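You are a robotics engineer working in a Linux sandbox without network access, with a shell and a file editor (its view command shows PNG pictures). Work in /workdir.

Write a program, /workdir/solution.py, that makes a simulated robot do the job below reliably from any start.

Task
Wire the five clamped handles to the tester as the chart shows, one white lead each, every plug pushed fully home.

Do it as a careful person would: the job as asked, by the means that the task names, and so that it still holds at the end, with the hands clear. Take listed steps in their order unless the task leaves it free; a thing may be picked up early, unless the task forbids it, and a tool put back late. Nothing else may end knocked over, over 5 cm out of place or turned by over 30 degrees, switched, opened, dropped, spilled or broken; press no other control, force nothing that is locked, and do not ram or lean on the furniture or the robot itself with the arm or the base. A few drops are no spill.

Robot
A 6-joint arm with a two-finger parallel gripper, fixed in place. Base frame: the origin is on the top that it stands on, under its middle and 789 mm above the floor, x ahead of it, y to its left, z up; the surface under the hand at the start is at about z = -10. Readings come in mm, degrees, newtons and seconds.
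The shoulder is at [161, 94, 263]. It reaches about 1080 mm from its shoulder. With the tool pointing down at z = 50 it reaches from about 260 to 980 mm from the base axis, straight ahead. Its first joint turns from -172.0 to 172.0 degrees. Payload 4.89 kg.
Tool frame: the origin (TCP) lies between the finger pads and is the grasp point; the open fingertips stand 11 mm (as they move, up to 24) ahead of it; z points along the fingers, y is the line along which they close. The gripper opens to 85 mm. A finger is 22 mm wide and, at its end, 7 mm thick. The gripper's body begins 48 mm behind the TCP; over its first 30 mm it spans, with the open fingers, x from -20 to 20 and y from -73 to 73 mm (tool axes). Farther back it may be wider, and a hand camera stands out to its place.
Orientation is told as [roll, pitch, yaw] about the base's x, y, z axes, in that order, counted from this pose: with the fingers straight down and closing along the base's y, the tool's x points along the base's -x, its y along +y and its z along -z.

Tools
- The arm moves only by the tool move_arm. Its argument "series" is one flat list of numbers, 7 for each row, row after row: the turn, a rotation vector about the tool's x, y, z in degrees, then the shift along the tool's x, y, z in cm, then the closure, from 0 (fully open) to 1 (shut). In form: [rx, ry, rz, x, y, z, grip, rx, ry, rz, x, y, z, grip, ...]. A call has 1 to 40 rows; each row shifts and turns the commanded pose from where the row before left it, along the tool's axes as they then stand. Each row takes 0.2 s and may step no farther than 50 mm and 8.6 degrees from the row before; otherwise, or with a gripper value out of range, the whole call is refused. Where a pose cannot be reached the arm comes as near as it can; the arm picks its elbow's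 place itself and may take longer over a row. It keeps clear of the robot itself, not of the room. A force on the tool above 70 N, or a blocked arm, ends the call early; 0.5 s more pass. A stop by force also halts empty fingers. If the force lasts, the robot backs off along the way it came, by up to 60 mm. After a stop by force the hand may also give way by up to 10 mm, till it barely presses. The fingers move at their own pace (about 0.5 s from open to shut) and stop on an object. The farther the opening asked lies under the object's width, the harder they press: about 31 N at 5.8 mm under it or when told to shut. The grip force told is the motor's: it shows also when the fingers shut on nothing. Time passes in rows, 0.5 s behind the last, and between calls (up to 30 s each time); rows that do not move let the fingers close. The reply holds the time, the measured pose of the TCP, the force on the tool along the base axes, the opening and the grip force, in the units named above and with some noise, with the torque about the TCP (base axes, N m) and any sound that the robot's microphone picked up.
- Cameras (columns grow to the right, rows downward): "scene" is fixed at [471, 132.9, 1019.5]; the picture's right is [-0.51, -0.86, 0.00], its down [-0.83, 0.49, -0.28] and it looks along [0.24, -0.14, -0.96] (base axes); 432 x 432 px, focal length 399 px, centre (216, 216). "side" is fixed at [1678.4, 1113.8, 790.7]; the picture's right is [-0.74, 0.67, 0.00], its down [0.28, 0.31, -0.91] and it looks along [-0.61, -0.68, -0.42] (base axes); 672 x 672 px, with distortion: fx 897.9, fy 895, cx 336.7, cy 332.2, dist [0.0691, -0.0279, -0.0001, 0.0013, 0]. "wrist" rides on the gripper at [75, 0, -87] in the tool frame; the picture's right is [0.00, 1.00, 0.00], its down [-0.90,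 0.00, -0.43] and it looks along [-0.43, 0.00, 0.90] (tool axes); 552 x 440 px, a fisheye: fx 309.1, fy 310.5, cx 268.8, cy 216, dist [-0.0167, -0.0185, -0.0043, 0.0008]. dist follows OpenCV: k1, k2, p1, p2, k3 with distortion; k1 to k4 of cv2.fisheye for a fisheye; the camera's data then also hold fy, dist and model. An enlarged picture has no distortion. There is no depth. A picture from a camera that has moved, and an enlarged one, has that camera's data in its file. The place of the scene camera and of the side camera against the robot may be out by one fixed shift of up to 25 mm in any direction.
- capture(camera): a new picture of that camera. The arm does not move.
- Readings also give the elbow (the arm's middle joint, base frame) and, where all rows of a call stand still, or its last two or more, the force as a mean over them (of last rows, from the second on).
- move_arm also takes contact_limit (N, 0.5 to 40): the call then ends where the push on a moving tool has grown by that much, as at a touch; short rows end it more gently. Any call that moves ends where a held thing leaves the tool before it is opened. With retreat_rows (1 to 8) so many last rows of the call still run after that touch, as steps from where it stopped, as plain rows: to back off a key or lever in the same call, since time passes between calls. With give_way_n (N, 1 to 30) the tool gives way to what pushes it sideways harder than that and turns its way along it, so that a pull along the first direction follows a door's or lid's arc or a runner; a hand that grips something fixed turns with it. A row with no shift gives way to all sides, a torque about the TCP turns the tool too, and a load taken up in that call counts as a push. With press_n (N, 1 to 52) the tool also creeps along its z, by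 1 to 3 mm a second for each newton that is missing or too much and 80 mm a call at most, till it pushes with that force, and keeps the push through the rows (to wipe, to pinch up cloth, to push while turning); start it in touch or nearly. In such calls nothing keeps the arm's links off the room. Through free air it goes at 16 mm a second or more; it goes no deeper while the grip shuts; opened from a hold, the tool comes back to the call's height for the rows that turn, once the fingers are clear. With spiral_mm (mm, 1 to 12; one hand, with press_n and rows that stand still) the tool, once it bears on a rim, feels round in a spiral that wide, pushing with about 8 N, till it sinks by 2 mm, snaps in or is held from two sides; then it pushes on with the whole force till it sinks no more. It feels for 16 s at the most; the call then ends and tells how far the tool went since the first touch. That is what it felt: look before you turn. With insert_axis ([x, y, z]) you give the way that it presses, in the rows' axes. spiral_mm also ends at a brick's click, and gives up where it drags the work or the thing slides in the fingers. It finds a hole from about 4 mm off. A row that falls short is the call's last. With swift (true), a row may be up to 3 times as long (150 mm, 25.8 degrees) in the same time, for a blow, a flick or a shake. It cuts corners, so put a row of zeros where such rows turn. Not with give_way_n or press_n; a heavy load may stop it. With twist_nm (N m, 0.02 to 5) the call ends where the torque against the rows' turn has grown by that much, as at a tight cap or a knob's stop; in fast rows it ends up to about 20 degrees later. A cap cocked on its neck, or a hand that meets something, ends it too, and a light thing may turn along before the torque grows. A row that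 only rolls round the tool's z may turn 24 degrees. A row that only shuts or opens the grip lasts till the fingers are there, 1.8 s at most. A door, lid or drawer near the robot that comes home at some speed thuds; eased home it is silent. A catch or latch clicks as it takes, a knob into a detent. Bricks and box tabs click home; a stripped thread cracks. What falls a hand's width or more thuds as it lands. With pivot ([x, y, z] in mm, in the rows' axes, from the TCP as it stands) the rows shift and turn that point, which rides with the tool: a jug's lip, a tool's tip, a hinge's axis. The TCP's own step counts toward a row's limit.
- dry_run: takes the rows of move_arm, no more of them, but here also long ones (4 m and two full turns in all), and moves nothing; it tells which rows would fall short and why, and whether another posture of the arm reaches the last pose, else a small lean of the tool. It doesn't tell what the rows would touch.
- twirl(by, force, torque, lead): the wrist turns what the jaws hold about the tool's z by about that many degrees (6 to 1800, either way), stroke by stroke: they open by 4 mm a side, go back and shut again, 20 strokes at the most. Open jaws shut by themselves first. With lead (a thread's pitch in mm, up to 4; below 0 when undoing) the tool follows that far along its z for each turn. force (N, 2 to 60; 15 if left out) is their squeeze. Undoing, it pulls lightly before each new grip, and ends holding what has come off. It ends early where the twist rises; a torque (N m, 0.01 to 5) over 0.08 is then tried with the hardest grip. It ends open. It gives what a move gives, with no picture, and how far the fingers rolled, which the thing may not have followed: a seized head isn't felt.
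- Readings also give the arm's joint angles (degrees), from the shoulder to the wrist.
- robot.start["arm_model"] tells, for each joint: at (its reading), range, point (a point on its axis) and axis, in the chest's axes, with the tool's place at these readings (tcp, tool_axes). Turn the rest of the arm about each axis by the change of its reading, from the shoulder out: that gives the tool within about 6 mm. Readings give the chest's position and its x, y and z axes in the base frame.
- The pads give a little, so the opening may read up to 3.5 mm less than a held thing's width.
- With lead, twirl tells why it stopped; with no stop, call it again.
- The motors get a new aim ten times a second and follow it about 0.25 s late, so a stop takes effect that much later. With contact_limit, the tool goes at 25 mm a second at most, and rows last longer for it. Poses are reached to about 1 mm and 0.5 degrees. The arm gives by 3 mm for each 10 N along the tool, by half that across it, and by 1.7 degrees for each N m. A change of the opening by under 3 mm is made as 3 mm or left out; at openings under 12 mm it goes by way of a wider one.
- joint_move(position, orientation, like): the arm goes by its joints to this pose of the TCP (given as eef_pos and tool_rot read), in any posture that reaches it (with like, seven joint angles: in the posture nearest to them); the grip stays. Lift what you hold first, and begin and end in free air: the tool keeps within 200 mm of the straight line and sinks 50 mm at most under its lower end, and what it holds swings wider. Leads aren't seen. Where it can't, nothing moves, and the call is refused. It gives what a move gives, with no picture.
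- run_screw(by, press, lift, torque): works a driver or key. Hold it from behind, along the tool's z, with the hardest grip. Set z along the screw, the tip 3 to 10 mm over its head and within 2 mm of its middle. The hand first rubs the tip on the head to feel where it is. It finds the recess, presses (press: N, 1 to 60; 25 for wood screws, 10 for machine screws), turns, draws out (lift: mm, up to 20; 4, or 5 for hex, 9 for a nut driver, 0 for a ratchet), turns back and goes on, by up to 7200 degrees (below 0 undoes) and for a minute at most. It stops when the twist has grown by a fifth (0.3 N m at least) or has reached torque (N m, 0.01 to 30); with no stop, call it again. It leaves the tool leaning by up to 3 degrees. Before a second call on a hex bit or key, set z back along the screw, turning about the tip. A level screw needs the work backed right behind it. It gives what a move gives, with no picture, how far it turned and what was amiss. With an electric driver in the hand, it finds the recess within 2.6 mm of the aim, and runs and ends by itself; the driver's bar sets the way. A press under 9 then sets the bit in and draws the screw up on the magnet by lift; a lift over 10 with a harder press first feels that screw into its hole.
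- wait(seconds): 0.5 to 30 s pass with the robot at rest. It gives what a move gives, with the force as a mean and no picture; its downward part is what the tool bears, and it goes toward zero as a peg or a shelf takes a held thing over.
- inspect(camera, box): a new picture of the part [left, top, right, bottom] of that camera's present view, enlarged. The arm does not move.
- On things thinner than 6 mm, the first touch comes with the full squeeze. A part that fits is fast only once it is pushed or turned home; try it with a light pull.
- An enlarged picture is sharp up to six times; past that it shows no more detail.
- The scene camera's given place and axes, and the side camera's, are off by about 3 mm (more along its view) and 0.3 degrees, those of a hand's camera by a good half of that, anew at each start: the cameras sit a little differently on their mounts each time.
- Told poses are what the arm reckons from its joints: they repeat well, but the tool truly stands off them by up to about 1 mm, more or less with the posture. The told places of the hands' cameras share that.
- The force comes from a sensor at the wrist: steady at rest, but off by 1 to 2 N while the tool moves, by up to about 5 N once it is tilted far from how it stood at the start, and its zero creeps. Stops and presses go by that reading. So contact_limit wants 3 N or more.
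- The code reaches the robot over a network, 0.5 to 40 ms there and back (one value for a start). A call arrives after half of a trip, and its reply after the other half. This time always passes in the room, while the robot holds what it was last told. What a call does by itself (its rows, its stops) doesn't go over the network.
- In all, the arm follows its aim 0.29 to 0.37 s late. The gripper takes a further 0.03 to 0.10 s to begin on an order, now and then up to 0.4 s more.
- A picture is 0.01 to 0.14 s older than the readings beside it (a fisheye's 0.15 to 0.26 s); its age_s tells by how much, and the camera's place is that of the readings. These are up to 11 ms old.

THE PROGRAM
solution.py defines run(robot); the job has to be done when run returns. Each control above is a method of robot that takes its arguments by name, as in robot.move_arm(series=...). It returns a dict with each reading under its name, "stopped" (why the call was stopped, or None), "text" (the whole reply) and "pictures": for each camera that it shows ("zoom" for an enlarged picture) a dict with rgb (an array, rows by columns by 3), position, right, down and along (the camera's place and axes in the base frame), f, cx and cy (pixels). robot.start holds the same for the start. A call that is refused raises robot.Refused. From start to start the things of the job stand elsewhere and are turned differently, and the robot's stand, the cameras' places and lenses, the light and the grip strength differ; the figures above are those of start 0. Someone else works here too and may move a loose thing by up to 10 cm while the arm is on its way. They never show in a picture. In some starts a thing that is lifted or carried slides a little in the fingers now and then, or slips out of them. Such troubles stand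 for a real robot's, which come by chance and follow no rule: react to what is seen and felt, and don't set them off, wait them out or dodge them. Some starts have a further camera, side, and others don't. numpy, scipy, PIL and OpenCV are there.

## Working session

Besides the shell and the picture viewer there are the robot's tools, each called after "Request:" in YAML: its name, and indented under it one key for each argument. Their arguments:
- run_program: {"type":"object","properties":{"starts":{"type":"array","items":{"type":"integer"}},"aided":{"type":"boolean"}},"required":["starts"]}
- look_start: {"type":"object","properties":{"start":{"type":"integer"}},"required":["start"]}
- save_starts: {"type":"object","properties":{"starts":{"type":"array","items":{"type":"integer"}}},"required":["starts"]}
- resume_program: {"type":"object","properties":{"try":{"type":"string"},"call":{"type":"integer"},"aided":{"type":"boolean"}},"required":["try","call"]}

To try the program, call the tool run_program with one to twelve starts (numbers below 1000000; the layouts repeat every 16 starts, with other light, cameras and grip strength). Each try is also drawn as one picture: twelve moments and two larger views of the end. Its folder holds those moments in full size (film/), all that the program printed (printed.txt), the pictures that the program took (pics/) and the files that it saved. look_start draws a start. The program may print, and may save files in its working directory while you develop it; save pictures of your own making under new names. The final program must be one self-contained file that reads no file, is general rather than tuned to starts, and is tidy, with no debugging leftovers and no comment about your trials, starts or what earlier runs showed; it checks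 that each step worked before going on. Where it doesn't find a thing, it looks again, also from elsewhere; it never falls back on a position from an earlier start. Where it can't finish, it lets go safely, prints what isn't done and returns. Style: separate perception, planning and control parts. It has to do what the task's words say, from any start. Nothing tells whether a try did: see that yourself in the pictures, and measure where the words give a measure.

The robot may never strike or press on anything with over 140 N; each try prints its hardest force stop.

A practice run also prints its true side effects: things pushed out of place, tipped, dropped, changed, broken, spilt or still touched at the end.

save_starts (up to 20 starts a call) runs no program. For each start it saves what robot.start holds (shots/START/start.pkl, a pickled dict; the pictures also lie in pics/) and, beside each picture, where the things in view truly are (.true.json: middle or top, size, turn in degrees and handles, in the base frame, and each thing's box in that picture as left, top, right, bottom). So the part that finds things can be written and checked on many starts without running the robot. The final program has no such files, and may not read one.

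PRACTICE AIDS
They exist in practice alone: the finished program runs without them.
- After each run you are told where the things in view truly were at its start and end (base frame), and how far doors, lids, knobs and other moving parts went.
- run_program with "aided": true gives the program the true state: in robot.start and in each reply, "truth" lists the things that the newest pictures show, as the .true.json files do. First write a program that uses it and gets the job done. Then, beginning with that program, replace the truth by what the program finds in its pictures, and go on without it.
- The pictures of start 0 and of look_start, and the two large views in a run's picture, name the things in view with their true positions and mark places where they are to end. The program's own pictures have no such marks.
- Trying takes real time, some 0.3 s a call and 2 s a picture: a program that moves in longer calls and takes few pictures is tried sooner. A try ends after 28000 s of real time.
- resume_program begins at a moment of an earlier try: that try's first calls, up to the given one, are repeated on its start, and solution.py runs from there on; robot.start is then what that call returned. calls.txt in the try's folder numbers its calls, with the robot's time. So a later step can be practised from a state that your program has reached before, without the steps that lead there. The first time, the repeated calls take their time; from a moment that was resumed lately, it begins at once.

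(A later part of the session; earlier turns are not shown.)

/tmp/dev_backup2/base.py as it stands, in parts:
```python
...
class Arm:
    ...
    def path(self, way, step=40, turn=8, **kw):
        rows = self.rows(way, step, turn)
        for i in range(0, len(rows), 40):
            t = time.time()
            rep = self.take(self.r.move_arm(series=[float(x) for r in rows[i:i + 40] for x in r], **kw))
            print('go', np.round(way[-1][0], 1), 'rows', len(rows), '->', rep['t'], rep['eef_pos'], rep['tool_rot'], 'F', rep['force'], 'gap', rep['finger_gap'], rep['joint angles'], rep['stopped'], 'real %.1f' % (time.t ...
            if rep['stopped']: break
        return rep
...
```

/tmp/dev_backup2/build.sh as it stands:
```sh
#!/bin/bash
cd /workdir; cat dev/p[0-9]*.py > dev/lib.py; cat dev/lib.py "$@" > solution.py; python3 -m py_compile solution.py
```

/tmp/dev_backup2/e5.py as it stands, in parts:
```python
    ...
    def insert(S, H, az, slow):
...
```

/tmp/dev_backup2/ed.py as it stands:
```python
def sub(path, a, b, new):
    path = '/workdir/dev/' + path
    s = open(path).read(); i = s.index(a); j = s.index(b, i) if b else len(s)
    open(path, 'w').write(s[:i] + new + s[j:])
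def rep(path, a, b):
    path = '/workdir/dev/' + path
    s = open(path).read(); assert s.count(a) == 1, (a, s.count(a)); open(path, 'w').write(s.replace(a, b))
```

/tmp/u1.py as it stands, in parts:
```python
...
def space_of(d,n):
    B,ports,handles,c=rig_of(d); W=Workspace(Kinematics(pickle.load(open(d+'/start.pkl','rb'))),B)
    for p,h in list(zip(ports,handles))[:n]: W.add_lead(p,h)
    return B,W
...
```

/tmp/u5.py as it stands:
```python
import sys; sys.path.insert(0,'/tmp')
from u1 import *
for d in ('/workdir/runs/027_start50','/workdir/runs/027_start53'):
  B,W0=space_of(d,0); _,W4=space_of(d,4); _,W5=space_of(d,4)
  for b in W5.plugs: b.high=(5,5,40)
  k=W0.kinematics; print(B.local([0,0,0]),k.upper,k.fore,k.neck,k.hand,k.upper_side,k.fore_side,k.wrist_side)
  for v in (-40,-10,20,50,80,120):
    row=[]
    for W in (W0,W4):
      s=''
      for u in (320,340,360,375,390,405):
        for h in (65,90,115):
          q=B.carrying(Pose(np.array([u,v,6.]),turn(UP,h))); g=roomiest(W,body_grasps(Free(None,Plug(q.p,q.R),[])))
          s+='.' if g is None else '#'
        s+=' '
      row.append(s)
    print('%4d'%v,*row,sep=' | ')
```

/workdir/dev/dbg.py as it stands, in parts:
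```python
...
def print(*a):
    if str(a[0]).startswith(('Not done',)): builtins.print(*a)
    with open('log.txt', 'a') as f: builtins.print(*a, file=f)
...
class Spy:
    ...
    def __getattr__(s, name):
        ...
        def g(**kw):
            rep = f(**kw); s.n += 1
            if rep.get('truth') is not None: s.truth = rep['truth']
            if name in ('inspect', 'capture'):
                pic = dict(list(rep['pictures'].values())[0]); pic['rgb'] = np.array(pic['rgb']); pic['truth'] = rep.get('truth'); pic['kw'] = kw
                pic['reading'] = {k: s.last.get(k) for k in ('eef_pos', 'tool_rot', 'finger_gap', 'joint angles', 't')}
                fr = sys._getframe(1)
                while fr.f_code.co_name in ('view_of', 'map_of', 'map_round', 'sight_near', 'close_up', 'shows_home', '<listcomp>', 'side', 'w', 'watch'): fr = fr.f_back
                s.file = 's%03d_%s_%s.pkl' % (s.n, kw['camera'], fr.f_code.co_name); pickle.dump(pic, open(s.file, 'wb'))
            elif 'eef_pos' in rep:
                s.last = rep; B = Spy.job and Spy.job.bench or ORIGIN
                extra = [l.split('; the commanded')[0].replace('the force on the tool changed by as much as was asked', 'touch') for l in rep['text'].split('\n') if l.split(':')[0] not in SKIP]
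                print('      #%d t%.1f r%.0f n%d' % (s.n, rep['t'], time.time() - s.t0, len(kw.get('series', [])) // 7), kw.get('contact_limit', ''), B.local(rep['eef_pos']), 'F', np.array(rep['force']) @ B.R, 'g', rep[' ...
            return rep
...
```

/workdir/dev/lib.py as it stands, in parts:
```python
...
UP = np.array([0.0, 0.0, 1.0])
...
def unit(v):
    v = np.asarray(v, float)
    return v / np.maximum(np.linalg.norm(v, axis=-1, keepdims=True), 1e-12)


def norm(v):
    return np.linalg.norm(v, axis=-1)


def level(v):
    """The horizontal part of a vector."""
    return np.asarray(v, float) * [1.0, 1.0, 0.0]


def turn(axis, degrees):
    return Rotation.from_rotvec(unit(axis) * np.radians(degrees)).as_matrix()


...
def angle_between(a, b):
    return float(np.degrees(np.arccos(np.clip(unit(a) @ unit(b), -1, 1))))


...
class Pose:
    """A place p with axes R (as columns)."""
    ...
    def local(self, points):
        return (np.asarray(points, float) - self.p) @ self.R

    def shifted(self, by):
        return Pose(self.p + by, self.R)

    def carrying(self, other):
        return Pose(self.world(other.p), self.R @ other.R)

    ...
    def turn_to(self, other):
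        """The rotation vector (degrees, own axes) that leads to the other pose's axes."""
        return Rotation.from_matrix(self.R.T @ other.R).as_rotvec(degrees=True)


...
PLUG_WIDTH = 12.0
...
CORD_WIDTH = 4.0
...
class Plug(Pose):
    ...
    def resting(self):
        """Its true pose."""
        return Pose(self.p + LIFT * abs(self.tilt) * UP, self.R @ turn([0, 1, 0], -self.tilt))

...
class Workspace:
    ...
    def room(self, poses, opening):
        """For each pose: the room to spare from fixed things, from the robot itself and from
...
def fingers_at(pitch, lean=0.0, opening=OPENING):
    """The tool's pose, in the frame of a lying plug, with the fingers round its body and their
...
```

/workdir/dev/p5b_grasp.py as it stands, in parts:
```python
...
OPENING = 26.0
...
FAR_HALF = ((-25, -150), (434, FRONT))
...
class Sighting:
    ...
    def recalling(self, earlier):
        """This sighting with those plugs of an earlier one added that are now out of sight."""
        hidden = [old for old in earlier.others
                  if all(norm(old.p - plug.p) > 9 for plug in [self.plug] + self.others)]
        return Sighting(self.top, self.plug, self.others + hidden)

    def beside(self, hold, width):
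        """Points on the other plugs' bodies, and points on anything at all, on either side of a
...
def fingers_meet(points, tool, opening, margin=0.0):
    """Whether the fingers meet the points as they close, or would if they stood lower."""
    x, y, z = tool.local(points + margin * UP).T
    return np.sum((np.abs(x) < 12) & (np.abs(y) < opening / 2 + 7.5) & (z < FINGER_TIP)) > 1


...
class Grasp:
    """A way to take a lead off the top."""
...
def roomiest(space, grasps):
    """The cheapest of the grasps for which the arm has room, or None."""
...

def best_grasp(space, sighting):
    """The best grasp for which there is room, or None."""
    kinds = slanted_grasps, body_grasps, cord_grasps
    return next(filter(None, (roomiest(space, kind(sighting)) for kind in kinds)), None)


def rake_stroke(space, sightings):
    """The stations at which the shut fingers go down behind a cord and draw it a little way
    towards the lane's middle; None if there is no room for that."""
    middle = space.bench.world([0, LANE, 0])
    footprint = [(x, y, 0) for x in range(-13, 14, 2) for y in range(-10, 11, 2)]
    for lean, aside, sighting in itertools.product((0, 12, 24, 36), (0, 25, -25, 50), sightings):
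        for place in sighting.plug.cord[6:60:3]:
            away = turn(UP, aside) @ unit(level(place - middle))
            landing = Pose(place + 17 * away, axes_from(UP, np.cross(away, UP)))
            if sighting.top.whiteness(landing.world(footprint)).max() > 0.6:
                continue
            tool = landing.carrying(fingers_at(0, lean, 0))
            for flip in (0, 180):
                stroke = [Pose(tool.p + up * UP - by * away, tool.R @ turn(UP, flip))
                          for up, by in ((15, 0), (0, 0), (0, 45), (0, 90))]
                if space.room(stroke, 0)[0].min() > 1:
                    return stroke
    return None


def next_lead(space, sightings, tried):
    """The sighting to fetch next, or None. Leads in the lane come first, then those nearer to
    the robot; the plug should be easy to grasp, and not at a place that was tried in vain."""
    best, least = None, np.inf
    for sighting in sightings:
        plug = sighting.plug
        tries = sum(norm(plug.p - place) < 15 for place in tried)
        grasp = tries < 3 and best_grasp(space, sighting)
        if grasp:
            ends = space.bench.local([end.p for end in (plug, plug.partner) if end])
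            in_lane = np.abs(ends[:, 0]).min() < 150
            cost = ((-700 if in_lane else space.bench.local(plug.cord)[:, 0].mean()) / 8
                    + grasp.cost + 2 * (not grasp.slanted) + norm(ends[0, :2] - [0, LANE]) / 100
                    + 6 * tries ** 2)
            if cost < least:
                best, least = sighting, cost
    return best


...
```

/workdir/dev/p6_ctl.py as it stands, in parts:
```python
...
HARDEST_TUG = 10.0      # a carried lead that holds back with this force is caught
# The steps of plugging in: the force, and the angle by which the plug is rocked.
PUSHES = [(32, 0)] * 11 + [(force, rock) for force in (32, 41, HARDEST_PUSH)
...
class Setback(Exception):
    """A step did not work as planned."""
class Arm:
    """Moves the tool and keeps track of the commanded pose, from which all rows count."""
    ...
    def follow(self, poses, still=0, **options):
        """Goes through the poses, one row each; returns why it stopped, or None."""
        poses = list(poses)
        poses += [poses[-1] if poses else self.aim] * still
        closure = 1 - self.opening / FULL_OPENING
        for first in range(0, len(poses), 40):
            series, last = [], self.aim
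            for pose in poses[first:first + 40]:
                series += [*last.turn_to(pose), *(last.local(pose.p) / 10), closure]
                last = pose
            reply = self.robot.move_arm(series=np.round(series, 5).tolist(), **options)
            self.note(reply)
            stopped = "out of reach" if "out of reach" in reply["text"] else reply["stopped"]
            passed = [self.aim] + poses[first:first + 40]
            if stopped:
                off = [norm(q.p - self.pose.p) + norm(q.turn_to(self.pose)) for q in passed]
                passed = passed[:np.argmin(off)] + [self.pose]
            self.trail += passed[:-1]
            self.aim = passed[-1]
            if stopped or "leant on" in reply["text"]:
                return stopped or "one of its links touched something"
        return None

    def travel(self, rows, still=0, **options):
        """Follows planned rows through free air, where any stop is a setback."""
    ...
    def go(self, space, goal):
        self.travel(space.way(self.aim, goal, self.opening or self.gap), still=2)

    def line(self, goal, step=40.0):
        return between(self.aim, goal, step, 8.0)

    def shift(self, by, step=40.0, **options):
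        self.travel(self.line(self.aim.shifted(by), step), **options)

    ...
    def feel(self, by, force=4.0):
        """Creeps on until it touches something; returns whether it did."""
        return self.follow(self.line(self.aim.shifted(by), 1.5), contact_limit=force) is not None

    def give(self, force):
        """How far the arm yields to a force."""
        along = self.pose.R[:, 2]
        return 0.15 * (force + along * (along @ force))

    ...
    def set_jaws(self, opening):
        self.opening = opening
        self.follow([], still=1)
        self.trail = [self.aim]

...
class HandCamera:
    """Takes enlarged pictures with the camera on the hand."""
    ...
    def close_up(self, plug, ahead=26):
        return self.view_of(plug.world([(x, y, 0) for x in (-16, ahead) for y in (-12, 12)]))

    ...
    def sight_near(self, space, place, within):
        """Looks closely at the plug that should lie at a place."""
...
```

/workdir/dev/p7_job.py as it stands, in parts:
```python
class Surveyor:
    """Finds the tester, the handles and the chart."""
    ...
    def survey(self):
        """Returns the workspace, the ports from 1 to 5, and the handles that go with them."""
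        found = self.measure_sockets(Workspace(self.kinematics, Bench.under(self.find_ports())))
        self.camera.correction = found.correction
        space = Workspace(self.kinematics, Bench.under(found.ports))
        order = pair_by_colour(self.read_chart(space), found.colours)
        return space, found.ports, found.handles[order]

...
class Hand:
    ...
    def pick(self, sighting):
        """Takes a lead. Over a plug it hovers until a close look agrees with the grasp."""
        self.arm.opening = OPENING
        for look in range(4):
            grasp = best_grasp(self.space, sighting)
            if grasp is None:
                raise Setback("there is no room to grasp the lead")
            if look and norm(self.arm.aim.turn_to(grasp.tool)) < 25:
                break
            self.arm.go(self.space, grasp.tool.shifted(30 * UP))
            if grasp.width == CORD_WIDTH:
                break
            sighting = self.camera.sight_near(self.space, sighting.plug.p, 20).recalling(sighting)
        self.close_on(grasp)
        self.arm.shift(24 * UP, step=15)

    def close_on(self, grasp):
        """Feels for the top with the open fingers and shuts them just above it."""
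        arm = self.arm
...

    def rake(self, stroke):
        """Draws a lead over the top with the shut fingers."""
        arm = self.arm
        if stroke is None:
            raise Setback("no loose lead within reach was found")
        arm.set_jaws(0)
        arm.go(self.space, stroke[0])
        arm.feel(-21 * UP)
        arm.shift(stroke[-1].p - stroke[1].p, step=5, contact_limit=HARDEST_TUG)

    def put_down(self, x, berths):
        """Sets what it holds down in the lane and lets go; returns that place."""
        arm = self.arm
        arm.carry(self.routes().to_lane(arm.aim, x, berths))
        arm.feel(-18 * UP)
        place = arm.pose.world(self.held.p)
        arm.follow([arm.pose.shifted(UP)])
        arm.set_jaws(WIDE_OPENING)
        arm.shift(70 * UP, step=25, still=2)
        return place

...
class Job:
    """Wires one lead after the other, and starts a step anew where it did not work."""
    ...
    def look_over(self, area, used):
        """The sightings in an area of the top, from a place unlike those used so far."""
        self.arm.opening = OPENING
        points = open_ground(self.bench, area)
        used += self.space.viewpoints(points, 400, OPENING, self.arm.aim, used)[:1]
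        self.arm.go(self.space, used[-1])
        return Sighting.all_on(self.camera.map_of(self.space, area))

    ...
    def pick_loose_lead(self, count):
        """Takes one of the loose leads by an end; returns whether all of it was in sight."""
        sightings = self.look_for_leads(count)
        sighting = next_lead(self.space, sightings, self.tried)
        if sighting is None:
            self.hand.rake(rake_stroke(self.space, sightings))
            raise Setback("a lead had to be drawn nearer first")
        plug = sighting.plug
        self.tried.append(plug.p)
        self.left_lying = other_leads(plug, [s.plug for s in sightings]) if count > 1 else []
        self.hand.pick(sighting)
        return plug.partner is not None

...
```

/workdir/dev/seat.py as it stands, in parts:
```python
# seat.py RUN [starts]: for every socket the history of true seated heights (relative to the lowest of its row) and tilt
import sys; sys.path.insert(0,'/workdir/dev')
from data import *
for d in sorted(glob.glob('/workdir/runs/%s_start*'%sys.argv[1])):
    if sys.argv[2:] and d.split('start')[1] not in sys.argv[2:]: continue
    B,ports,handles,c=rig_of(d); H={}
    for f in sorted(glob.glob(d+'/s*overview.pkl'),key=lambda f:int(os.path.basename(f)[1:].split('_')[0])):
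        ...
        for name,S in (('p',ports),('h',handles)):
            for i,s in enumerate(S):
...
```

```bash
cd /workdir && cat > /tmp/u8.py <<'E'
import sys; sys.path.insert(0,'/tmp')
from u1 import *
for d in ('/workdir/runs/027_start55','/workdir/runs/027_start53'):
  B,W=space_of(d,4); print(B.local([0,0,0]))
  O=[(l,a) for l in (0,12,24,36,48) for a in (0,-25,25,-50,50)]
  for v in (-110,-80,-40,0,40,80,120):
      s=''
      for u in (340,360,380,400,420):
          T=[B.carrying(Pose(np.array([u,v,6.]),turn(UP,a-90))).carrying(fingers_at(0,l,0)) for l,a in O]
          r=np.maximum(W.room(T,0)[0],W.room([Pose(t.p,t.R@turn(UP,180)) for t in T],0)[0])
          ok=[O[i] for i in np.flatnonzero(r>1)]
          s+='%-14s'%('%d/%d (%d)'%(*ok[0],len(ok)) if ok else '.')
      print('%4d'%v,s)
E
python3 /tmp/u8.py
```

```text
[-667.  -34.    9.]
-110 12/-25 (2)    .             .             .             .             
 -80 12/0 (3)      .             .             .             .             
 -40 12/25 (2)     .             .             .             .             
   0 .             24/50 (2)     36/-50 (1)    .             .             
  40 24/-50 (3)    24/-50 (3)    48/-50 (1)    .             .             
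  80 12/0 (7)      24/-25 (4)    24/-25 (2)    36/-25 (1)    .             
 120 12/0 (9)      24/0 (4)      24/0 (3)      36/0 (3)      36/0 (1)      
[-677.   46.   10.]
-110 12/0 (1)      .             .             .             .             
 -80 .             .             .             .             .             
 -40 .             .             .             .             .             
   0 36/-50 (1)    24/-50 (2)    36/-50 (1)    .             .             
  40 24/-50 (2)    24/-50 (3)    24/-25 (2)    .             .             
  80 12/0 (7)      24/-25 (4)    24/-25 (3)    36/-25 (1)    .             
 120 12/0 (11)     24/0 (6)      24/0 (4)      36/0 (3)      36/0 (2)      
```

```bash
cd /workdir/dev && cat > e.py <<'E'
from ed import *
G='p5b_grasp.py'; J='p7_job.py'; C='p6_ctl.py'; P='p5_plan.py'
sub(G,'def rake_stroke(','def next_lead(','')
sub(J,'    def rake(','    def put_down(','')
rep(J,'''            self.hand.rake(rake_stroke(self.space, sightings))
            raise Setback("a lead had to be drawn nearer first")
''','''            raise Setback("no loose lead within reach was found")
''')
rep(G,'''        plug = sighting.plug
        tries = sum(norm(plug.p - place) < 15 for place in tried)
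        grasp = tries < 3 and best_grasp(space, sighting)
''','''        grasp, plug = best_grasp(space, sighting), sighting.plug
''')
rep(G,'6 * tries ** 2)','6 * sum(norm(plug.p - place) < 15 for place in tried) ** 2)')
sub(G,'def best_grasp(','def next_lead(','''def skew_grasps(sighting):
    """Grasps that turn a plug as they close; they reach farther than the others."""
    plug, grasps = sighting.plug, []
    bodies = sighting.beside(plug, PLUG_WIDTH)[0]
    for skew, flip, pitch, lean in itertools.product(
            (18, -18, 35, -35), (0, 180), (30, -30, 45), (0, 7, -7, 14, -14, 21, -21)):
        opening = 20 + abs(skew) / 4
        stance = fingers_at(pitch, lean, opening).shifted([6 * np.sign(pitch), 0, 0])
        tool = Pose(plug.p, plug.R @ turn(UP, skew + flip)).carrying(stance)
        if not fingers_meet(bodies, tool, opening):
            grasps.append(Grasp(tool, plug.resting(), PLUG_WIDTH, opening,
                                8 + abs(skew) / 6 + flip / 90 + (lean / 9) ** 2))
    return grasps


def best_grasp(space, sighting):
    """The best grasp for which there is room, or None."""
    kinds = slanted_grasps, body_grasps, cord_grasps, skew_grasps
    return next(filter(None, (roomiest(space, kind(sighting)) for kind in kinds)), None)


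''')
E
python3 e.py; cat > x1.py <<'E'

def _run(robot):
    arm = Arm(robot); camera = HandCamera(robot, arm)
    space, ports, handles = Surveyor(robot, arm, camera).survey()
    job = Job(arm, camera, space); hand = job.hand
    for skew, pitch, lean in [(18, 30, 21), (35, 45, 14), (18, 45, 14), (35, 30, 14), (35, 30, 21), (18, 45, 21), (35, 45, 21), (35, 45, 7), (18,30,14)]:
        S = job.look_over(FAR_HALF, [])
        want = angle_between(fingers_at(pitch, lean).R[:, 2], -UP)
        def best(space, s):
            return roomiest(space, [g for g in skew_grasps(s) if abs(angle_between(g.tool.R[:, 2], -UP) - want) < 0.1 and g.opening == 20 + skew / 4])
        globals()['best_grasp'] = best
        S = [s for s in S if best(space, s)]
        if not S: builtins.print(skew, pitch, 'none'); continue
        s = max(S, key=lambda s: space.bench.local(s.plug.p)[0])
        try:
            hand.pick(s); g0 = arm.gap; P = arm.aim; arm.shift(130 * UP - 30 * unit(level(P.p)), still=2)
            builtins.print(skew, pitch, lean, 'gap', g0, arm.gap, space.bench.local(P.p)); camera.close_up(arm.pose.carrying(hand.held))
            arm.travel(arm.line(P)); arm.shift(-20 * UP)
        except Setback as e: builtins.print(skew, pitch, lean, e)
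        arm.set_jaws(26); arm.shift(40 * UP)
E
cd ..; dev/build.sh dev/dbg.py dev/x1.py; sed -i "s/s+='.' if g is None else '#'/s+='#' if g else 's' if roomiest(W,skew_grasps(Free(None,Plug(q.p,q.R),[]))) else '.'/" /tmp/u5.py; python3 /tmp/u5.py
```

```text
[-672.  -39.    3.] 425.0097965103679 392.05905156690966 100.01030000000002 242.07995 137.95016999999999 6.982299999999999 134.13795
 -40 | ### ### ### #.# ..# ...  | ### ### ss# #.# ..# ... 
 -10 | ### ### ### ### ..# ...  | ### ### ### .s# ..s ... 
  20 | ### ### ### s## .s# .s#  | ### ### s## s## .s# ..# 
  50 | ### ### ### ### .s# .ss  | ### ### ### s## .s# ... 
  80 | ### ### ### ### .s# .ss  | ### ### ### #s# .s# .ss 
 120 | ### ### ### ### #s# s.s  | ### ### ### ### #s# s.s 
[-677.   46.   10.] 424.9870479432288 391.9313533275229 100.00328000000003 242.05112000000003 137.97044 7.03468 134.00428
 -40 | ### ### #s# #s# ..# ..#  | ### ### ss# .s# ... ... 
 -10 | ### ### s## .s# .s# .s#  | ### ### s## .s# .s# ... 
  20 | ### ### ### s## .s# .s#  | ### ### s## s## .s# ..# 
  50 | ### ### ### ### .s# .s#  | ### ### ### ### .s# .s# 
  80 | ### ### ### ### .s# .s#  | ### ### ### ### .s# .s# 
 120 | ### ### ### ### #s# sss  | ### ### ### ### #s# sss 
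```

Request:
run_program:
  starts: [52]
  aided: true

```text
start 52: the program ran to its end; ended at 200 s after 162 calls; force stops 0; side effects: none; picture: runs/030_start52/film.png
truly, at the start (base frame, mm): white lead middle [1044.0, -82.0, 3.0]; white plug middle [1075.0, 23.0, 6.0], turned 172.0 degrees; white plug middle [1036.0, 24.0, 6.0], turned 174.0 degrees; white lead middle [1002.0, -67.0, 3.0]; white plug middle [994.0, 40.0, 6.0], turned -170.0 degrees; white plug middle [956.0, 30.0, 6.0], turned -164.0 degrees; white lead middle [853.0, -46.0, 2.0]; white plug middle [868.0, 40.0, 6.0], turned 150.0 degrees; white plug middle [867.0, 62.0, 6.0], turned 134.0 degrees; white lead middle [416.0, -65.0, 2.0]; white plug middle [457.0, -6.0, 6.0], turned -134.0 degrees; white plug middle [407.0, 59.0, 6.0], turned -173.0 degrees; white lead middle [351.0, -205.0, 2.0]; white plug middle [430.0, -145.0, 6.0], turned 106.0 degrees; white plug middle [331.0, -85.0, 6.0], turned -180.0 degrees
truly, at the end (base frame, mm): white lead middle [1102.0, -65.0, 3.0]; white plug middle [1109.0, 35.0, 7.0], turned -16.0 degrees; white plug middle [1063.0, 29.0, 6.0], turned 41.0 degrees; white lead middle [1066.0, -8.0, 7.0]; white plug middle [999.0, 50.0, 8.0], turned -109.0 degrees; white plug middle [952.0, 37.0, 6.0], turned -119.0 degrees; white lead middle [853.0, -46.0, 2.0]; white plug middle [868.0, 40.0, 6.0], turned 150.0 degrees; white plug middle [867.0, 62.0, 6.0], turned 134.0 degrees; white lead middle [416.0, -65.0, 2.0]; white plug middle [457.0, -6.0, 6.0], turned -134.0 degrees; white plug middle [407.0, 59.0, 6.0], turned -173.0 degrees; white lead middle [351.0, -205.0, 2.0]; white plug middle [430.0, -145.0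, 6.0], turned 106.0 degrees; white plug middle [331.0, -85.0, 6.0], turned -180.0 degrees
18 30 21 gap 12.9 12.9 [361.8  58.9  55.8]
35 45 14 gap 12.9 12.3 [362.7  75.1  53.6]
18 45 14 gap 12.3 12.3 [319.5  85.5  53.3]
35 30 14 there is no room to grasp the lead
35 30 21 the fingers did not close on the lead alone
18 45 21 gap 12.9 12.9 [382.5  73.1  54.7]
35 45 21 the fingers did not close on the lead alone
35 45 7 gap 12.0 12.0 [387.1  69.1  51.6]
18 30 14 gap 12.0 12.0 [338.9  92.3  54.8]
```

```bash
cd /workdir/dev && cat > e.py <<'E'
from ed import *
G='p5b_grasp.py'; J='p7_job.py'; C='p6_ctl.py'; P='p5_plan.py'
rep(G,'''        if not fingers_meet(bodies, tool, opening):
            grasps.append(Grasp(tool, plug.resting(), PLUG_WIDTH, opening,
''','''        if abs(skew) + abs(lean) < 50 and not fingers_meet(bodies, tool, opening):
            grasps.append(Grasp(tool, plug.resting(), PLUG_WIDTH, opening,
''')
sub(J,'''        self.arm.opening = OPENING
        for look in range(4):''','        self.close_on(grasp)','''        self.arm.opening = OPENING
        grasp = best_grasp(self.space, sighting)
        for _ in range(3):
            if grasp is None:
                break
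            self.arm.go(self.space, grasp.tool.shifted(30 * UP))
            if grasp.width == CORD_WIDTH:
                break
            sighting = self.camera.sight_near(self.space, sighting.plug.p, 20).recalling(sighting)
            as_planned = grasp if norm(grasp.thing.p - sighting.plug.p) < 3 else None
            grasp = best_grasp(self.space, sighting) or as_planned
            if grasp and norm(self.arm.aim.turn_to(grasp.tool)) < 25:
                break
        if grasp is None:
            raise Setback("there is no room to grasp the lead")
''')
sub(C,'''        return self.follow(self.line(self.aim.shifted(by), 1.5)''','    def give(','''        stopped = self.follow(self.line(self.aim.shifted(by), 1.5), contact_limit=force)
        if stopped == LINK_TOUCH:
            raise Setback(stopped)
        return stopped is not None

''')
rep(C,'stopped or "one of its links touched something"','stopped or LINK_TOUCH')
rep(C,'# The steps of plugging in','LINK_TOUCH = "a link of the arm touched something"\n# The steps of plugging in')
rep('dbg.py',"                s.last = rep; B =","                with open('poses.txt', 'a') as h: h.write('%d %s %s\\n' % (s.n, rep['eef_pos'], rep['tool_rot']))\n                s.last = rep; B =")
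E
python3 e.py; cd ..; dev/build.sh dev/dbg.py
```

```text
(no output)
```

Request:
run_program:
  starts: [50,51,55,56,57,58,59,60]
  aided: true

```text
start 50: the program ran to its end; ended at 1065 s after 529 calls; force stops 0; side effects: none; picture: runs/031_start50/film.png
truly, at the start (base frame, mm): white lead middle [1008.0, -96.0, 5.0]; white plug middle [1015.0, -10.0, 4.0], turned -150.0 degrees; white plug middle [1039.0, 11.0, 3.0], turned 161.0 degrees; white lead middle [978.0, -71.0, -1.0]; white plug middle [968.0, 56.0, 3.0], turned 162.0 degrees; white plug middle [977.0, -9.0, 3.0], turned 144.0 degrees; white lead middle [891.0, -40.0, 0.0]; white plug middle [893.0, 70.0, 3.0], turned -179.0 degrees; white plug middle [857.0, 46.0, 3.0], turned 151.0 degrees; white lead middle [438.0, -66.0, 16.0]; white plug middle [485.0, 20.0, 3.0], turned -176.0 degrees; white plug middle [365.0, -16.0, 3.0], turned -152.0 degrees; white lead middle [410.0, 49.0, -1.0]; white plug middle [406.0, 144.0, 3.0], turned -162.0 degrees; white plug middle [347.0, 152.0, 3.0], turned -144.0 degrees
truly, at the end (base frame, mm): white lead middle [592.0, -51.0, 154.0]; white plug middle [554.0, 9.0, 59.0], turned -103.0 degrees; white plug middle [668.0, -99.0, 189.0], turned -3.0 degrees; white lead middle [562.0, -32.0, 130.0]; white plug middle [549.0, -92.0, 189.0], turned -173.0 degrees; white plug middle [614.0, 6.0, 58.0], turned 168.0 degrees; white lead middle [746.0, -40.0, 157.0]; white plug middle [788.0, -106.0, 189.0], turned 177.0 degrees; white plug middle [674.0, 3.0, 59.0], turned 76.0 degrees; white lead middle [692.0, -29.0, 159.0]; white plug middle [608.0, -96.0, 190.0], turned -3.0 degrees; white plug middle [734.0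, -1.0, 58.0], turned 167.0 degrees; white lead middle [735.0, -56.0, 117.0]; white plug middle [794.0, -4.0, 58.0], turned -12.0 degrees; white plug middle [727.0, -102.0, 190.0], turned -3.0 degrees

start 51: the program ran to its end; ended at 1040 s after 539 calls; force stops 0; side effects: none; picture: runs/031_start51/film.png
truly, at the start (base frame, mm): white lead middle [696.0, -779.0, -1.0]; white plug middle [784.0, -722.0, 2.0], turned 111.0 degrees; white plug middle [759.0, -697.0, 2.0], turned 145.0 degrees; white lead middle [647.0, -723.0, -1.0]; white plug middle [698.0, -638.0, 2.0], turned 157.0 degrees; white plug middle [692.0, -620.0, 2.0], turned 148.0 degrees; white lead middle [651.0, -567.0, 2.0]; white plug middle [741.0, -512.0, 5.0], turned 83.0 degrees; white plug middle [691.0, -513.0, 2.0], turned 67.0 degrees; white lead middle [265.0, -415.0, 2.0]; white plug middle [338.0, -323.0, 2.0], turned 177.0 degrees; white plug middle [268.0, -315.0, 2.0], turned 171.0 degrees; white lead middle [270.0, -274.0, -1.0]; white plug middle [308.0, -185.0, 2.0], turned 178.0 degrees; white plug middle [298.0, -163.0, 2.0], turned 163.0 degrees
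truly, at the end (base frame, mm): white lead middle [427.0, -482.0, 150.0]; white plug middle [400.0, -548.0, 189.0], turned 138.0 degrees; white plug middle [379.0, -392.0, 58.0], turned -51.0 degrees; white lead middle [348.0, -474.0, 131.0]; white plug middle [310.0, -468.0, 189.0], turned 148.0 degrees; white plug middle [423.0, -432.0, 58.0], turned 38.0 degrees; white lead middle [510.0, -558.0, 124.0]; white plug middle [468.0, -473.0, 58.0], turned -143.0 degrees; white plug middle [489.0, -628.0, 190.0], turned 138.0 degrees; white lead middle [432.0, -484.0, 133.0]; white plug middle [355.0, -508.0, 190.0], turned -131.0 degrees; white plug middle [512.0, -512.0, 58.0], turned 127.0 degrees; white lead middle [478.0, -559.0, 142.0]; white plug middle [557.0, -553.0, 58.0], turned 130.0 degrees; white plug middle [444.0, -588.0, 189.0], turned 138.0 degrees

start 55: the program ran to its end; ended at 837 s after 473 calls; force stops 1, the hardest at 70 N; side effects: none; picture: runs/031_start55/film.png
truly, at the start (base frame, mm): white lead middle [1059.0, -10.0, -6.0]; white plug middle [1061.0, 90.0, -3.0], turned -151.0 degrees; white plug middle [1042.0, 81.0, -4.0], turned -164.0 degrees; white lead middle [970.0, 78.0, -7.0]; white plug middle [1031.0, 176.0, -4.0], turned 169.0 degrees; white plug middle [981.0, 178.0, -4.0], turned 156.0 degrees; white lead middle [941.0, 104.0, -4.0]; white plug middle [888.0, 200.0, -4.0], turned -127.0 degrees; white plug middle [835.0, 147.0, -4.0], turned -127.0 degrees; white lead middle [373.0, -9.0, -7.0]; white plug middle [450.0, 68.0, -4.0], turned 145.0 degrees; white plug middle [417.0, 90.0, -4.0], turned 145.0 degrees; white lead middle [443.0, 89.0, -1.0]; white plug middle [401.0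, 191.0, -4.0], turned 162.0 degrees; white plug middle [382.0, 139.0, -4.0], turned -108.0 degrees
truly, at the end (base frame, mm): white lead middle [1057.0, -11.0, -6.0]; white plug middle [1066.0, 93.0, -3.0], turned -156.0 degrees; white plug middle [1055.0, 77.0, -4.0], turned -179.0 degrees; white lead middle [533.0, 26.0, 142.0]; white plug middle [550.0, -48.0, 183.0], turned 22.0 degrees; white plug middle [606.0, 56.0, 52.0], turned 172.0 degrees; white lead middle [712.0, 32.0, 159.0]; white plug middle [790.0, -39.0, 183.0], turned -88.0 degrees; white plug middle [666.0, 59.0, 52.0], turned 173.0 degrees; white lead middle [724.0, 30.0, 159.0]; white plug middle [730.0, -41.0, 183.0], turned 92.0 degrees; white plug middle [786.0, 63.0, 52.0], turned 172.0 degrees; white lead middle [691.0, 29.0, 164.0]; white plug middle [726.0, 61.0, 52.0], turned 82.0 degrees; white plug middle [610.0, -45.0, 183.0], turned -178.0 degrees
Not done: ports [5] are not wired, because a lead could not be wired in spite of several attempts.

start 56: the program ran to its end; ended at 1221 s after 641 calls; force stops 0; side effects: none; picture: runs/031_start56/film.png
truly, at the start (base frame, mm): white lead middle [660.0, -800.0, -5.0]; white plug middle [755.0, -749.0, -2.0], turned 129.0 degrees; white plug middle [730.0, -718.0, -2.0], turned 129.0 degrees; white lead middle [562.0, -809.0, -5.0]; white plug middle [657.0, -715.0, -2.0], turned 122.0 degrees; white plug middle [599.0, -778.0, -2.0], turned 131.0 degrees; white lead middle [527.0, -681.0, -5.0]; white plug middle [606.0, -590.0, -2.0], turned 122.0 degrees; white plug middle [581.0, -658.0, -2.0], turned -175.0 degrees; white lead middle [253.0, -375.0, -6.0]; white plug middle [355.0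, -302.0, -2.0], turned 145.0 degrees; white plug middle [295.0, -296.0, -2.0], turned 135.0 degrees; white lead middle [156.0, -231.0, -5.0]; white plug middle [274.0, -240.0, -2.0], turned 114.0 degrees; white plug middle [225.0, -142.0, -2.0], turned 86.0 degrees
truly, at the end (base frame, mm): white lead middle [324.0, -485.0, 158.0]; white plug middle [327.0, -585.0, 185.0], turned 131.0 degrees; white plug middle [326.0, -428.0, 54.0], turned 121.0 degrees; white lead middle [284.0, -454.0, 132.0]; white plug middle [365.0, -474.0, 54.0], turned 121.0 degrees; white plug middle [249.0, -494.0, 185.0], turned 151.0 degrees; white lead middle [402.0, -585.0, 145.0]; white plug middle [404.0, -519.0, 54.0], turned -152.0 degrees; white plug middle [404.0, -677.0, 185.0], turned -49.0 degrees; white lead middle [361.0, -526.0, 123.0]; white plug middle [288.0, -540.0, 185.0], turned -46.0 degrees; white plug middle [443.0, -565.0, 54.0], turned 121.0 degrees; white lead middle [417.0, -615.0, 122.0]; white plug middle [366.0, -631.0, 185.0], turned 41.0 degrees; white plug middle [482.0, -611.0, 54.0], turned 121.0 degrees

start 57: the program ran to its end; ended at 1046 s after 551 calls; force stops 0; side effects: none; picture: runs/031_start57/film.png
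truly, at the start (base frame, mm): white lead middle [1039.0, 53.0, -2.0]; white plug middle [1063.0, 166.0, 2.0], turned 167.0 degrees; white plug middle [1006.0, 151.0, 2.0], turned -168.0 degrees; white lead middle [940.0, 6.0, -2.0]; white plug middle [991.0, 101.0, 2.0], turned 162.0 degrees; white plug middle [953.0, 113.0, 2.0], turned 162.0 degrees; white lead middle [924.0, 79.0, -1.0]; white plug middle [904.0, 185.0, 2.0], turned -159.0 degrees; white plug middle [867.0, 171.0, 2.0], turned -159.0 degrees; white lead middle [458.0, -23.0, -1.0]; white plug middle [462.0, 70.0, 2.0], turned -155.0 degrees; white plug middle [437.0, 90.0, 2.0], turned 178.0 degrees; white lead middle [419.0, 31.0, -2.0]; white plug middle [391.0, 135.0, 2.0], turned -154.0 degrees; white plug middle [355.0, 118.0, 2.0], turned -154.0 degrees
truly, at the end (base frame, mm): white lead middle [587.0, 31.0, 169.0]; white plug middle [676.0, -37.0, 189.0], turned -87.0 degrees; white plug middle [553.0, 63.0, 58.0], turned 81.0 degrees; white lead middle [562.0, 20.0, 126.0]; white plug middle [555.0, -38.0, 189.0], turned -148.0 degrees; white plug middle [613.0, 65.0, 58.0], turned 172.0 degrees; white lead middle [727.0, 48.0, 155.0]; white plug middle [796.0, -32.0, 189.0], turned -17.0 degrees; white plug middle [673.0, 67.0, 59.0], turned 169.0 degrees; white lead middle [667.0, 27.0, 145.0]; white plug middle [615.0, -38.0, 189.0], turned -174.0 degrees; white plug middle [733.0, 68.0, 58.0], turned -99.0 degrees; white lead middle [741.0, 44.0, 169.0]; white plug middle [735.0, -34.0, 189.0], turned 93.0 degrees; white plug middle [793.0, 69.0, 58.0], turned 171.0 degrees

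start 58: the program ran to its end; ended at 837 s after 432 calls; force stops 0; side effects: none; picture: runs/031_start58/film.png
truly, at the start (base frame, mm): white lead middle [932.0, -138.0, -1.0]; white plug middle [943.0, -27.0, 3.0], turned -170.0 degrees; white plug middle [907.0, -47.0, 3.0], turned 170.0 degrees; white lead middle [996.0, -73.0, -1.0]; white plug middle [1029.0, 23.0, 3.0], turned 142.0 degrees; white plug middle [979.0, 35.0, 3.0], turned 171.0 degrees; white lead middle [845.0, -67.0, -1.0]; white plug middle [880.0, 37.0, 3.0], turned 177.0 degrees; white plug middle [761.0, 25.0, 3.0], turned -159.0 degrees; white lead middle [466.0, -52.0, 1.0]; white plug middle [439.0, 31.0, 3.0], turned -118.0 degrees; white plug middle [462.0, 38.0, 3.0], turned -141.0 degrees; white lead middle [244.0, -75.0, -1.0]; white plug middle [342.0, -28.0, 3.0], turned 125.0 degrees; white plug middle [317.0, 3.0, 3.0], turned 135.0 degrees
truly, at the end (base frame, mm): white lead middle [551.0, -143.0, 172.0]; white plug middle [525.0, -75.0, 59.0], turned 163.0 degrees; white plug middle [637.0, -185.0, 190.0], turned 86.0 degrees; white lead middle [532.0, -135.0, 121.0]; white plug middle [518.0, -176.0, 190.0], turned -163.0 degrees; white plug middle [585.0, -80.0, 59.0], turned 166.0 degrees; white lead middle [722.0, -149.0, 125.0]; white plug middle [697.0, -189.0, 190.0], turned 176.0 degrees; white plug middle [764.0, -92.0, 59.0], turned 167.0 degrees; white lead middle [680.0, -142.0, 165.0]; white plug middle [645.0, -83.0, 59.0], turned -13.0 degrees; white plug middle [757.0, -193.0, 190.0], turned -94.0 degrees; white lead middle [634.0, -132.0, 130.0]; white plug middle [704.0, -88.0, 59.0], turned -13.0 degrees; white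 plug middle [578.0, -181.0, 190.0], turned -4.0 degrees

start 59: the program ran to its end; ended at 1012 s after 502 calls; force stops 0; side effects: none; picture: runs/031_start59/film.png
truly, at the start (base frame, mm): white lead middle [758.0, -653.0, -4.0]; white plug middle [858.0, -641.0, -1.0], turned 115.0 degrees; white plug middle [835.0, -556.0, -1.0], turned 125.0 degrees; white lead middle [677.0, -627.0, -4.0]; white plug middle [739.0, -603.0, -1.0], turned 137.0 degrees; white plug middle [777.0, -530.0, -1.0], turned 122.0 degrees; white lead middle [634.0, -605.0, -3.0]; white plug middle [685.0, -558.0, -1.0], turned 143.0 degrees; white plug middle [731.0, -513.0, -1.0], turned 121.0 degrees; white lead middle [314.0, -291.0, -4.0]; white plug middle [362.0, -181.0, -1.0], turned 139.0 degrees; white plug middle [381.0, -248.0, -1.0], turned 173.0 degrees; white lead middle [183.0, -347.0, -4.0]; white plug middle [276.0, -275.0, -1.0], turned 129.0 degrees; white plug middle [212.0, -251.0, -1.0], turned 162.0 degrees; finished handle number eleven minus button middle [-84.0, -413.0, 24.0], slid to -0.0 (shut 0.0, open 1.0)
truly, at the end (base frame, mm): white lead middle [380.0, -419.0, 176.0]; white plug middle [412.0, -523.0, 186.0], turned -130.0 degrees; white plug middle [384.0, -368.0, 55.0], turned 129.0 degrees; white lead middle [343.0, -384.0, 140.0]; white plug middle [319.0, -447.0, 186.0], turned -20.0 degrees; white plug middle [430.0, -407.0, 55.0], turned 130.0 degrees; white lead middle [480.0, -519.0, 146.0]; white plug middle [504.0, -599.0, 186.0], turned 140.0 degrees; white plug middle [476.0, -445.0, 55.0], turned 130.0 degrees; white lead middle [433.0, -461.0, 140.0]; white plug middle [523.0, -483.0, 55.0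], turned 131.0 degrees; white plug middle [365.0, -485.0, 186.0], turned -129.0 degrees; white lead middle [481.0, -507.0, 132.0]; white plug middle [458.0, -561.0, 186.0], turned -39.0 degrees; white plug middle [569.0, -521.0, 55.0], turned 129.0 degrees
truly, parts that move: finished handle number eleven minus button slides from 0 (shut) to 1 (open) mm: -0 at the start, -0 to -0 on the way, -0 at the end; finished handle number eleven power button slides from 0 (shut) to 1 (open) mm: -0 at the start, -0 to -0 on the way, -0 at the end; finished handle number eleven plus button slides from 0 (shut) to 1 (open) mm: -0 at the start, -0 to -0 on the way, -0 at the end

start 60: the program ran to its end; ended at 1132 s after 550 calls; force stops 0; side effects: none; picture: runs/031_start60/film.png
truly, at the start (base frame, mm): white lead middle [657.0, -728.0, -5.0]; white plug middle [696.0, -618.0, -3.0], turned 140.0 degrees; white plug middle [699.0, -667.0, -2.0], turned 116.0 degrees; white lead middle [705.0, -670.0, -7.0]; white plug middle [804.0, -624.0, -3.0], turned 128.0 degrees; white plug middle [779.0, -592.0, -3.0], turned 128.0 degrees; white lead middle [622.0, -661.0, -4.0]; white plug middle [677.0, -564.0, -3.0], turned 147.0 degrees; white plug middle [724.0, -697.0, 0.0], turned 53.0 degrees; white lead middle [327.0, -337.0, -6.0]; white plug middle [455.0, -310.0, -3.0], turned 87.0 degrees; white plug middle [346.0, -241.0, -3.0], turned 149.0 degrees; white lead middle [107.0, -346.0, -7.0]; white plug middle [200.0, -302.0, -3.0], turned 116.0 degrees; white plug middle [152.0, -237.0, -3.0], turned 143.0 degrees; finished handle number eleven power button middle [-95.0, -365.0, 28.0], slid to -0.0 (shut 0.0, open 1.0)
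truly, at the end (base frame, mm): white lead middle [368.0, -462.0, 147.0]; white plug middle [367.0, -386.0, 53.0], turned -143.0 degrees; white plug middle [387.0, -542.0, 184.0], turned 137.0 degrees; white lead middle [327.0, -399.0, 134.0]; white plug middle [298.0, -460.0, 184.0], turned -22.0 degrees; white plug middle [411.0, -426.0, 53.0], turned 127.0 degrees; white lead middle [441.0, -550.0, 163.0]; white plug middle [455.0, -467.0, 53.0], turned 127.0 degrees; white plug middle [475.0, -623.0, 183.0], turned 137.0 degrees; white lead middle [466.0, -559.0, 131.0]; white plug middle [544.0, -548.0, 53.0], turned 126.0 degrees; white plug middle [431.0, -582.0, 184.0], turned 137.0 degrees; white lead middle [409.0, -504.0, 124.0]; white plug middle [500.0, -507.0, 53.0], turned 127.0 degrees; white plug middle [342.0, -501.0, 184.0], turned -133.0 degrees
truly, parts that move: finished handle number eleven power button slides from 0 (shut) to 1 (open) mm: -0 at the start, -0 to -0 on the way, -0 at the end; finished handle number eleven plus button slides from 0 (shut) to 1 (open) mm: -0 at the start, -0 to -0 on the way, -0 at the end; finished handle number eleven minus button slides from 0 (shut) to 1 (open) mm: -0 at the start, -0 to -0 on the way, -0 at the end
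```

```bash
cd /workdir; grep -H "SETBACK\|leant\|pop\|thud" runs/031_*/log.txt | sed 's/ \+/ /g; s/runs.031_//; s/.log.txt//' | cut -c1-190; python3 dev/seat.py 031; grep -n "Port 4" runs/031_start55/log.txt
```

```text
start50: !!SETBACK pick @152 there is no room to grasp the lead
start50: !!SETBACK pick @162 there is no room to grasp the lead
start50: !!SETBACK close_on @178 the fingers did not close on the lead alone
start50: #191 t343.1 r472 n3 [63.5 14.7 88.4] F [-1.6 1.9 0.6] g 12.1 J6 112.8 heard: pop
start50: #258 t512.1 r773 n12 4.0 [ 84.7 109.7 26.2] F [0.1 0.7 0.1] g 12.1 J6 -148.2 the forearm leant on something, up to 11 N stopped in row 12: touch
start50: #259 t512.9 r775 n1 [ 84.2 109.9 27.3] F [0.3 0.4 0. ] g 12.1 J6 -148.2 the forearm leant on something, up to 9 N
start50: #260 t514.0 r777 n1 [ 84.3 110.4 27.4] F [0.2 2.8 0.5] g 44.5 J6 -148.0 the forearm leant on something, up to 6 N
start50: #261 t515.6 r780 n5 [ 83.3 109.4 97.2] F [ 0.6 0.4 -1.6] g 44.5 J6 -148.2 the forearm leant on something, up to 5 N
start50: !!SETBACK put_down @261 the arm was stopped: a link of the arm touched something
start50: #437 t882.4 r1380 n12 4.0 [-42.2 114.7 30.1] F [ 0.2 0.9 -0.8] g 12.1 J6 -149.3 the forearm leant on something, up to 11 N stopped in row 12: touch
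start50: #438 t883.2 r1382 n1 [-42.3 114.7 30.9] F [ 0.4 0.9 -1.3] g 12.1 J6 -149.3 the forearm leant on something, up to 10 N
start50: #439 t884.3 r1385 n1 [-42.2 114.7 31. ] F [ 0. 1.1 -1.1] g 43.6 J6 -149.3 the forearm leant on something, up to 6 N
start50: #440 t886.0 r1387 n5 [-42.3 115.3 100.4] F [-0.4 1.1 -1.7] g 43.6 J6 -149.2 the forearm leant on something, up to 6 N
start50: !!SETBACK put_down @440 the arm was stopped: a link of the arm touched something
start55: #136 t283.7 r398 n3 [63. 17.2 85.3] F [-0.8 -0.9 -0.4] g 12.1 J6 118.3 heard: pop
start55: #244 t485.5 r712 n3 [ 3.8 22. 84.2] F [-1.1 -0.9 0.2] g 12.1 J6 123.6 heard: pop
start55: !!SETBACK close_on @387 the fingers did not close on the lead alone
start55: !!SETBACK pick_loose_lead @394 no loose lead within reach was found
start55: !!SETBACK pick_loose_lead @401 no loose lead within reach was found
start55: !!SETBACK pick_loose_lead @408 no loose lead within reach was found
start55: !!SETBACK pick_loose_lead @415 no loose lead within reach was found
start55: !!SETBACK pick_loose_lead @422 no loose lead within reach was found
start55: !!SETBACK pick_loose_lead @429 no loose lead within reach was found
start55: !!SETBACK pick_loose_lead @436 no loose lead within reach was found
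start55: !!SETBACK pick_loose_lead @443 no loose lead within reach was found
start55: !!SETBACK pick_loose_lead @450 no loose lead within reach was found
start55: !!SETBACK pick_loose_lead @457 no loose lead within reach was found
start55: !!SETBACK pick_loose_lead @464 no loose lead within reach was found
start55:!!SETBACK wire @468 a lead could not be wired in spite of several attempts
start56: !!SETBACK connect_handle @304 the arm was stopped: stopped in row 23: the force on the tool changed by as much as was asked; the commanded pose now lies on the row's line, as far al
start56: !!SETBACK close_on @324 the fingers did not close on the lead alone
start56: !!SETBACK connect_handle @344 the arm was stopped: stopped in row 16: the force on the tool changed by as much as was asked; the commanded pose now lies on the row's line, as far al
start56: !!SETBACK connect_handle @365 the arm was stopped: stopped in row 11: the force on the tool changed by as much as was asked; the commanded pose now lies on the row's line, as far al
start56: #378 t694.2 r1074 n3 [ 6.3 26.2 88.1] F [3.1 1.3 0.3] g 12.3 J6 106.2 heard: pop
start57: #453 t851.2 r1286 n12 4.0 [-42.7 115. 32.6] F [-0.2 0.9 1.4] g 13.2 J6 -147.9 the forearm leant on something, up to 10 N stopped in row 12: touch
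start57: #454 t852.1 r1289 n1 [-42.6 115. 33.4] F [-0.6 0.7 0.8] g 13.2 J6 -147.9 the forearm leant on something, up to 8 N
start57: #455 t853.1 r1293 n1 [-42.5 115. 33.5] F [-0.6 0.9 0.7] g 43.9 J6 -147.9 the forearm leant on something, up to 5 N
start57: #456 t854.8 r1297 n5 [-43.3 114.9 103.1] F [-0.4 0.9 0.3] g 43.9 J6 -147.9 the forearm leant on something, up to 4 N
start57: !!SETBACK put_down @456 the arm was stopped: a link of the arm touched something
start60: !!SETBACK connect_handle @162 the arm was stopped: stopped in row 14: the force on the tool changed by as much as was asked; the commanded pose now lies on the row's line, as far al
start60: !!SETBACK connect_handle @183 the arm was stopped: stopped in row 11: the force on the tool changed by as much as was asked; the commanded pose now lies on the row's line, as far al
start60: !!SETBACK connect_handle @201 the arm was stopped: stopped in row 11: the force on the tool changed by as much as was asked; the commanded pose now lies on the row's line, as far al
start60: !!SETBACK connect_handle @239 the arm was stopped: stopped in row 12: the force on the tool changed by as much as was asked; the commanded pose now lies on the row's line, as far al
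start60: #250 t488.8 r775 n3 [64.2 20.1 88.7] F [-0.6 4. -0.3] g 12.4 J6 101.3 heard: pop
031_start50 h1:10.5/0@92 11.5/3@262  h2:10.9/2@239 10.9/1@335 10.9/3@441  h3:10.8/0  h4:9.7/0  h5:10.2/0  p1:11.4/0  p2:11.2/0@144 11.2/1@212 11.2/0@239 11.2/1@335  p3:12.0/1  p4:10.9/0  p5:11.7/2@480 11.7/1@525
031_start51 h1:10.2/1  h2:11.1/4@158 11.1/3@277 11.1/2@535  h3:11.3/3  h4:10.1/1  h5:10.1/0  p1:11.9/2@48 11.9/0@79  p2:11.8/1@126 11.8/2@326 11.8/1@535  p3:11.7/1  p4:11.6/2@393 11.6/1@428  p5:11.6/1
031_start55 h1:11.2/0  h2:11.2/1@200 11.2/0@388  h3:11.1/0  h4:11.2/0  p1:11.2/1@66 11.2/0@200 11.2/1@294  p2:14.2/3@127 11.2/0@157  p3:13.2/3@235 11.2/2@265 11.2/1@294  p4:11.1/1@344 11.1/0@374
031_start56 h1:12.7/1  h2:12.6/1  h3:12.6/1  h4:12.7/1  h5:12.6/3  p1:12.1/4@77 12.1/2@128 12.1/1@189  p2:12.2/3@189 12.2/1@222 12.2/0@411 12.2/1@637  p3:13.4/5@289 14.4/4@305 14.4/3@325 14.4/4@345 12.4/3@411 12.4/1@461  p4:12.5/4@518 12.5/2@549  p5:12.7/4@604 12.7/1@637
031_start57 h1:10.5/1  h2:10.9/2@246 10.9/1@387 10.9/2@457  h3:10.4/1  h4:11.0/2  h5:10.7/4  p1:11.7/2@72 11.7/1@122  p2:12.0/4@183 12.0/1@246  p3:13.2/4@283 13.2/1@330  p4:12.4/1@387 12.4/0@434 12.4/1@498  p5:12.7/2@498 12.7/1@547
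031_start58 h1:10.4/3@86 10.4/2@278  h2:10.2/1  h3:10.5/2  h4:10.0/4@363 10.0/3@398 10.0/2@428  h5:10.3/1  p1:12.7/1  p2:12.6/4@143 12.6/1@192  p3:12.5/1@246 12.5/0@278  p4:12.4/2@330 12.4/1@363  p5:12.4/2@398 12.4/1@428
031_start59 h1:11.4/1  h2:11.2/0  h3:11.4/1  h4:11.1/0  h5:11.3/1  p1:12.0/1@82 12.0/0@116  p2:11.9/1@156 11.9/0@199  p3:11.8/1  p4:11.7/1@353 11.7/0@397  p5:11.6/3@454 11.6/1@498
031_start60 h1:11.8/0  h2:11.8/1  h3:10.7/0  h4:11.8/2@462 11.8/1@515  h5:11.8/1  p1:12.5/1  p2:12.5/3@131 13.5/5@163 14.5/4@184 14.5/5@202 14.5/6@240 12.5/3@278 12.5/0@308  p3:12.4/1  p4:12.4/1@430 12.4/0@515  p5:12.4/0
487:Port 4 is wired.
```

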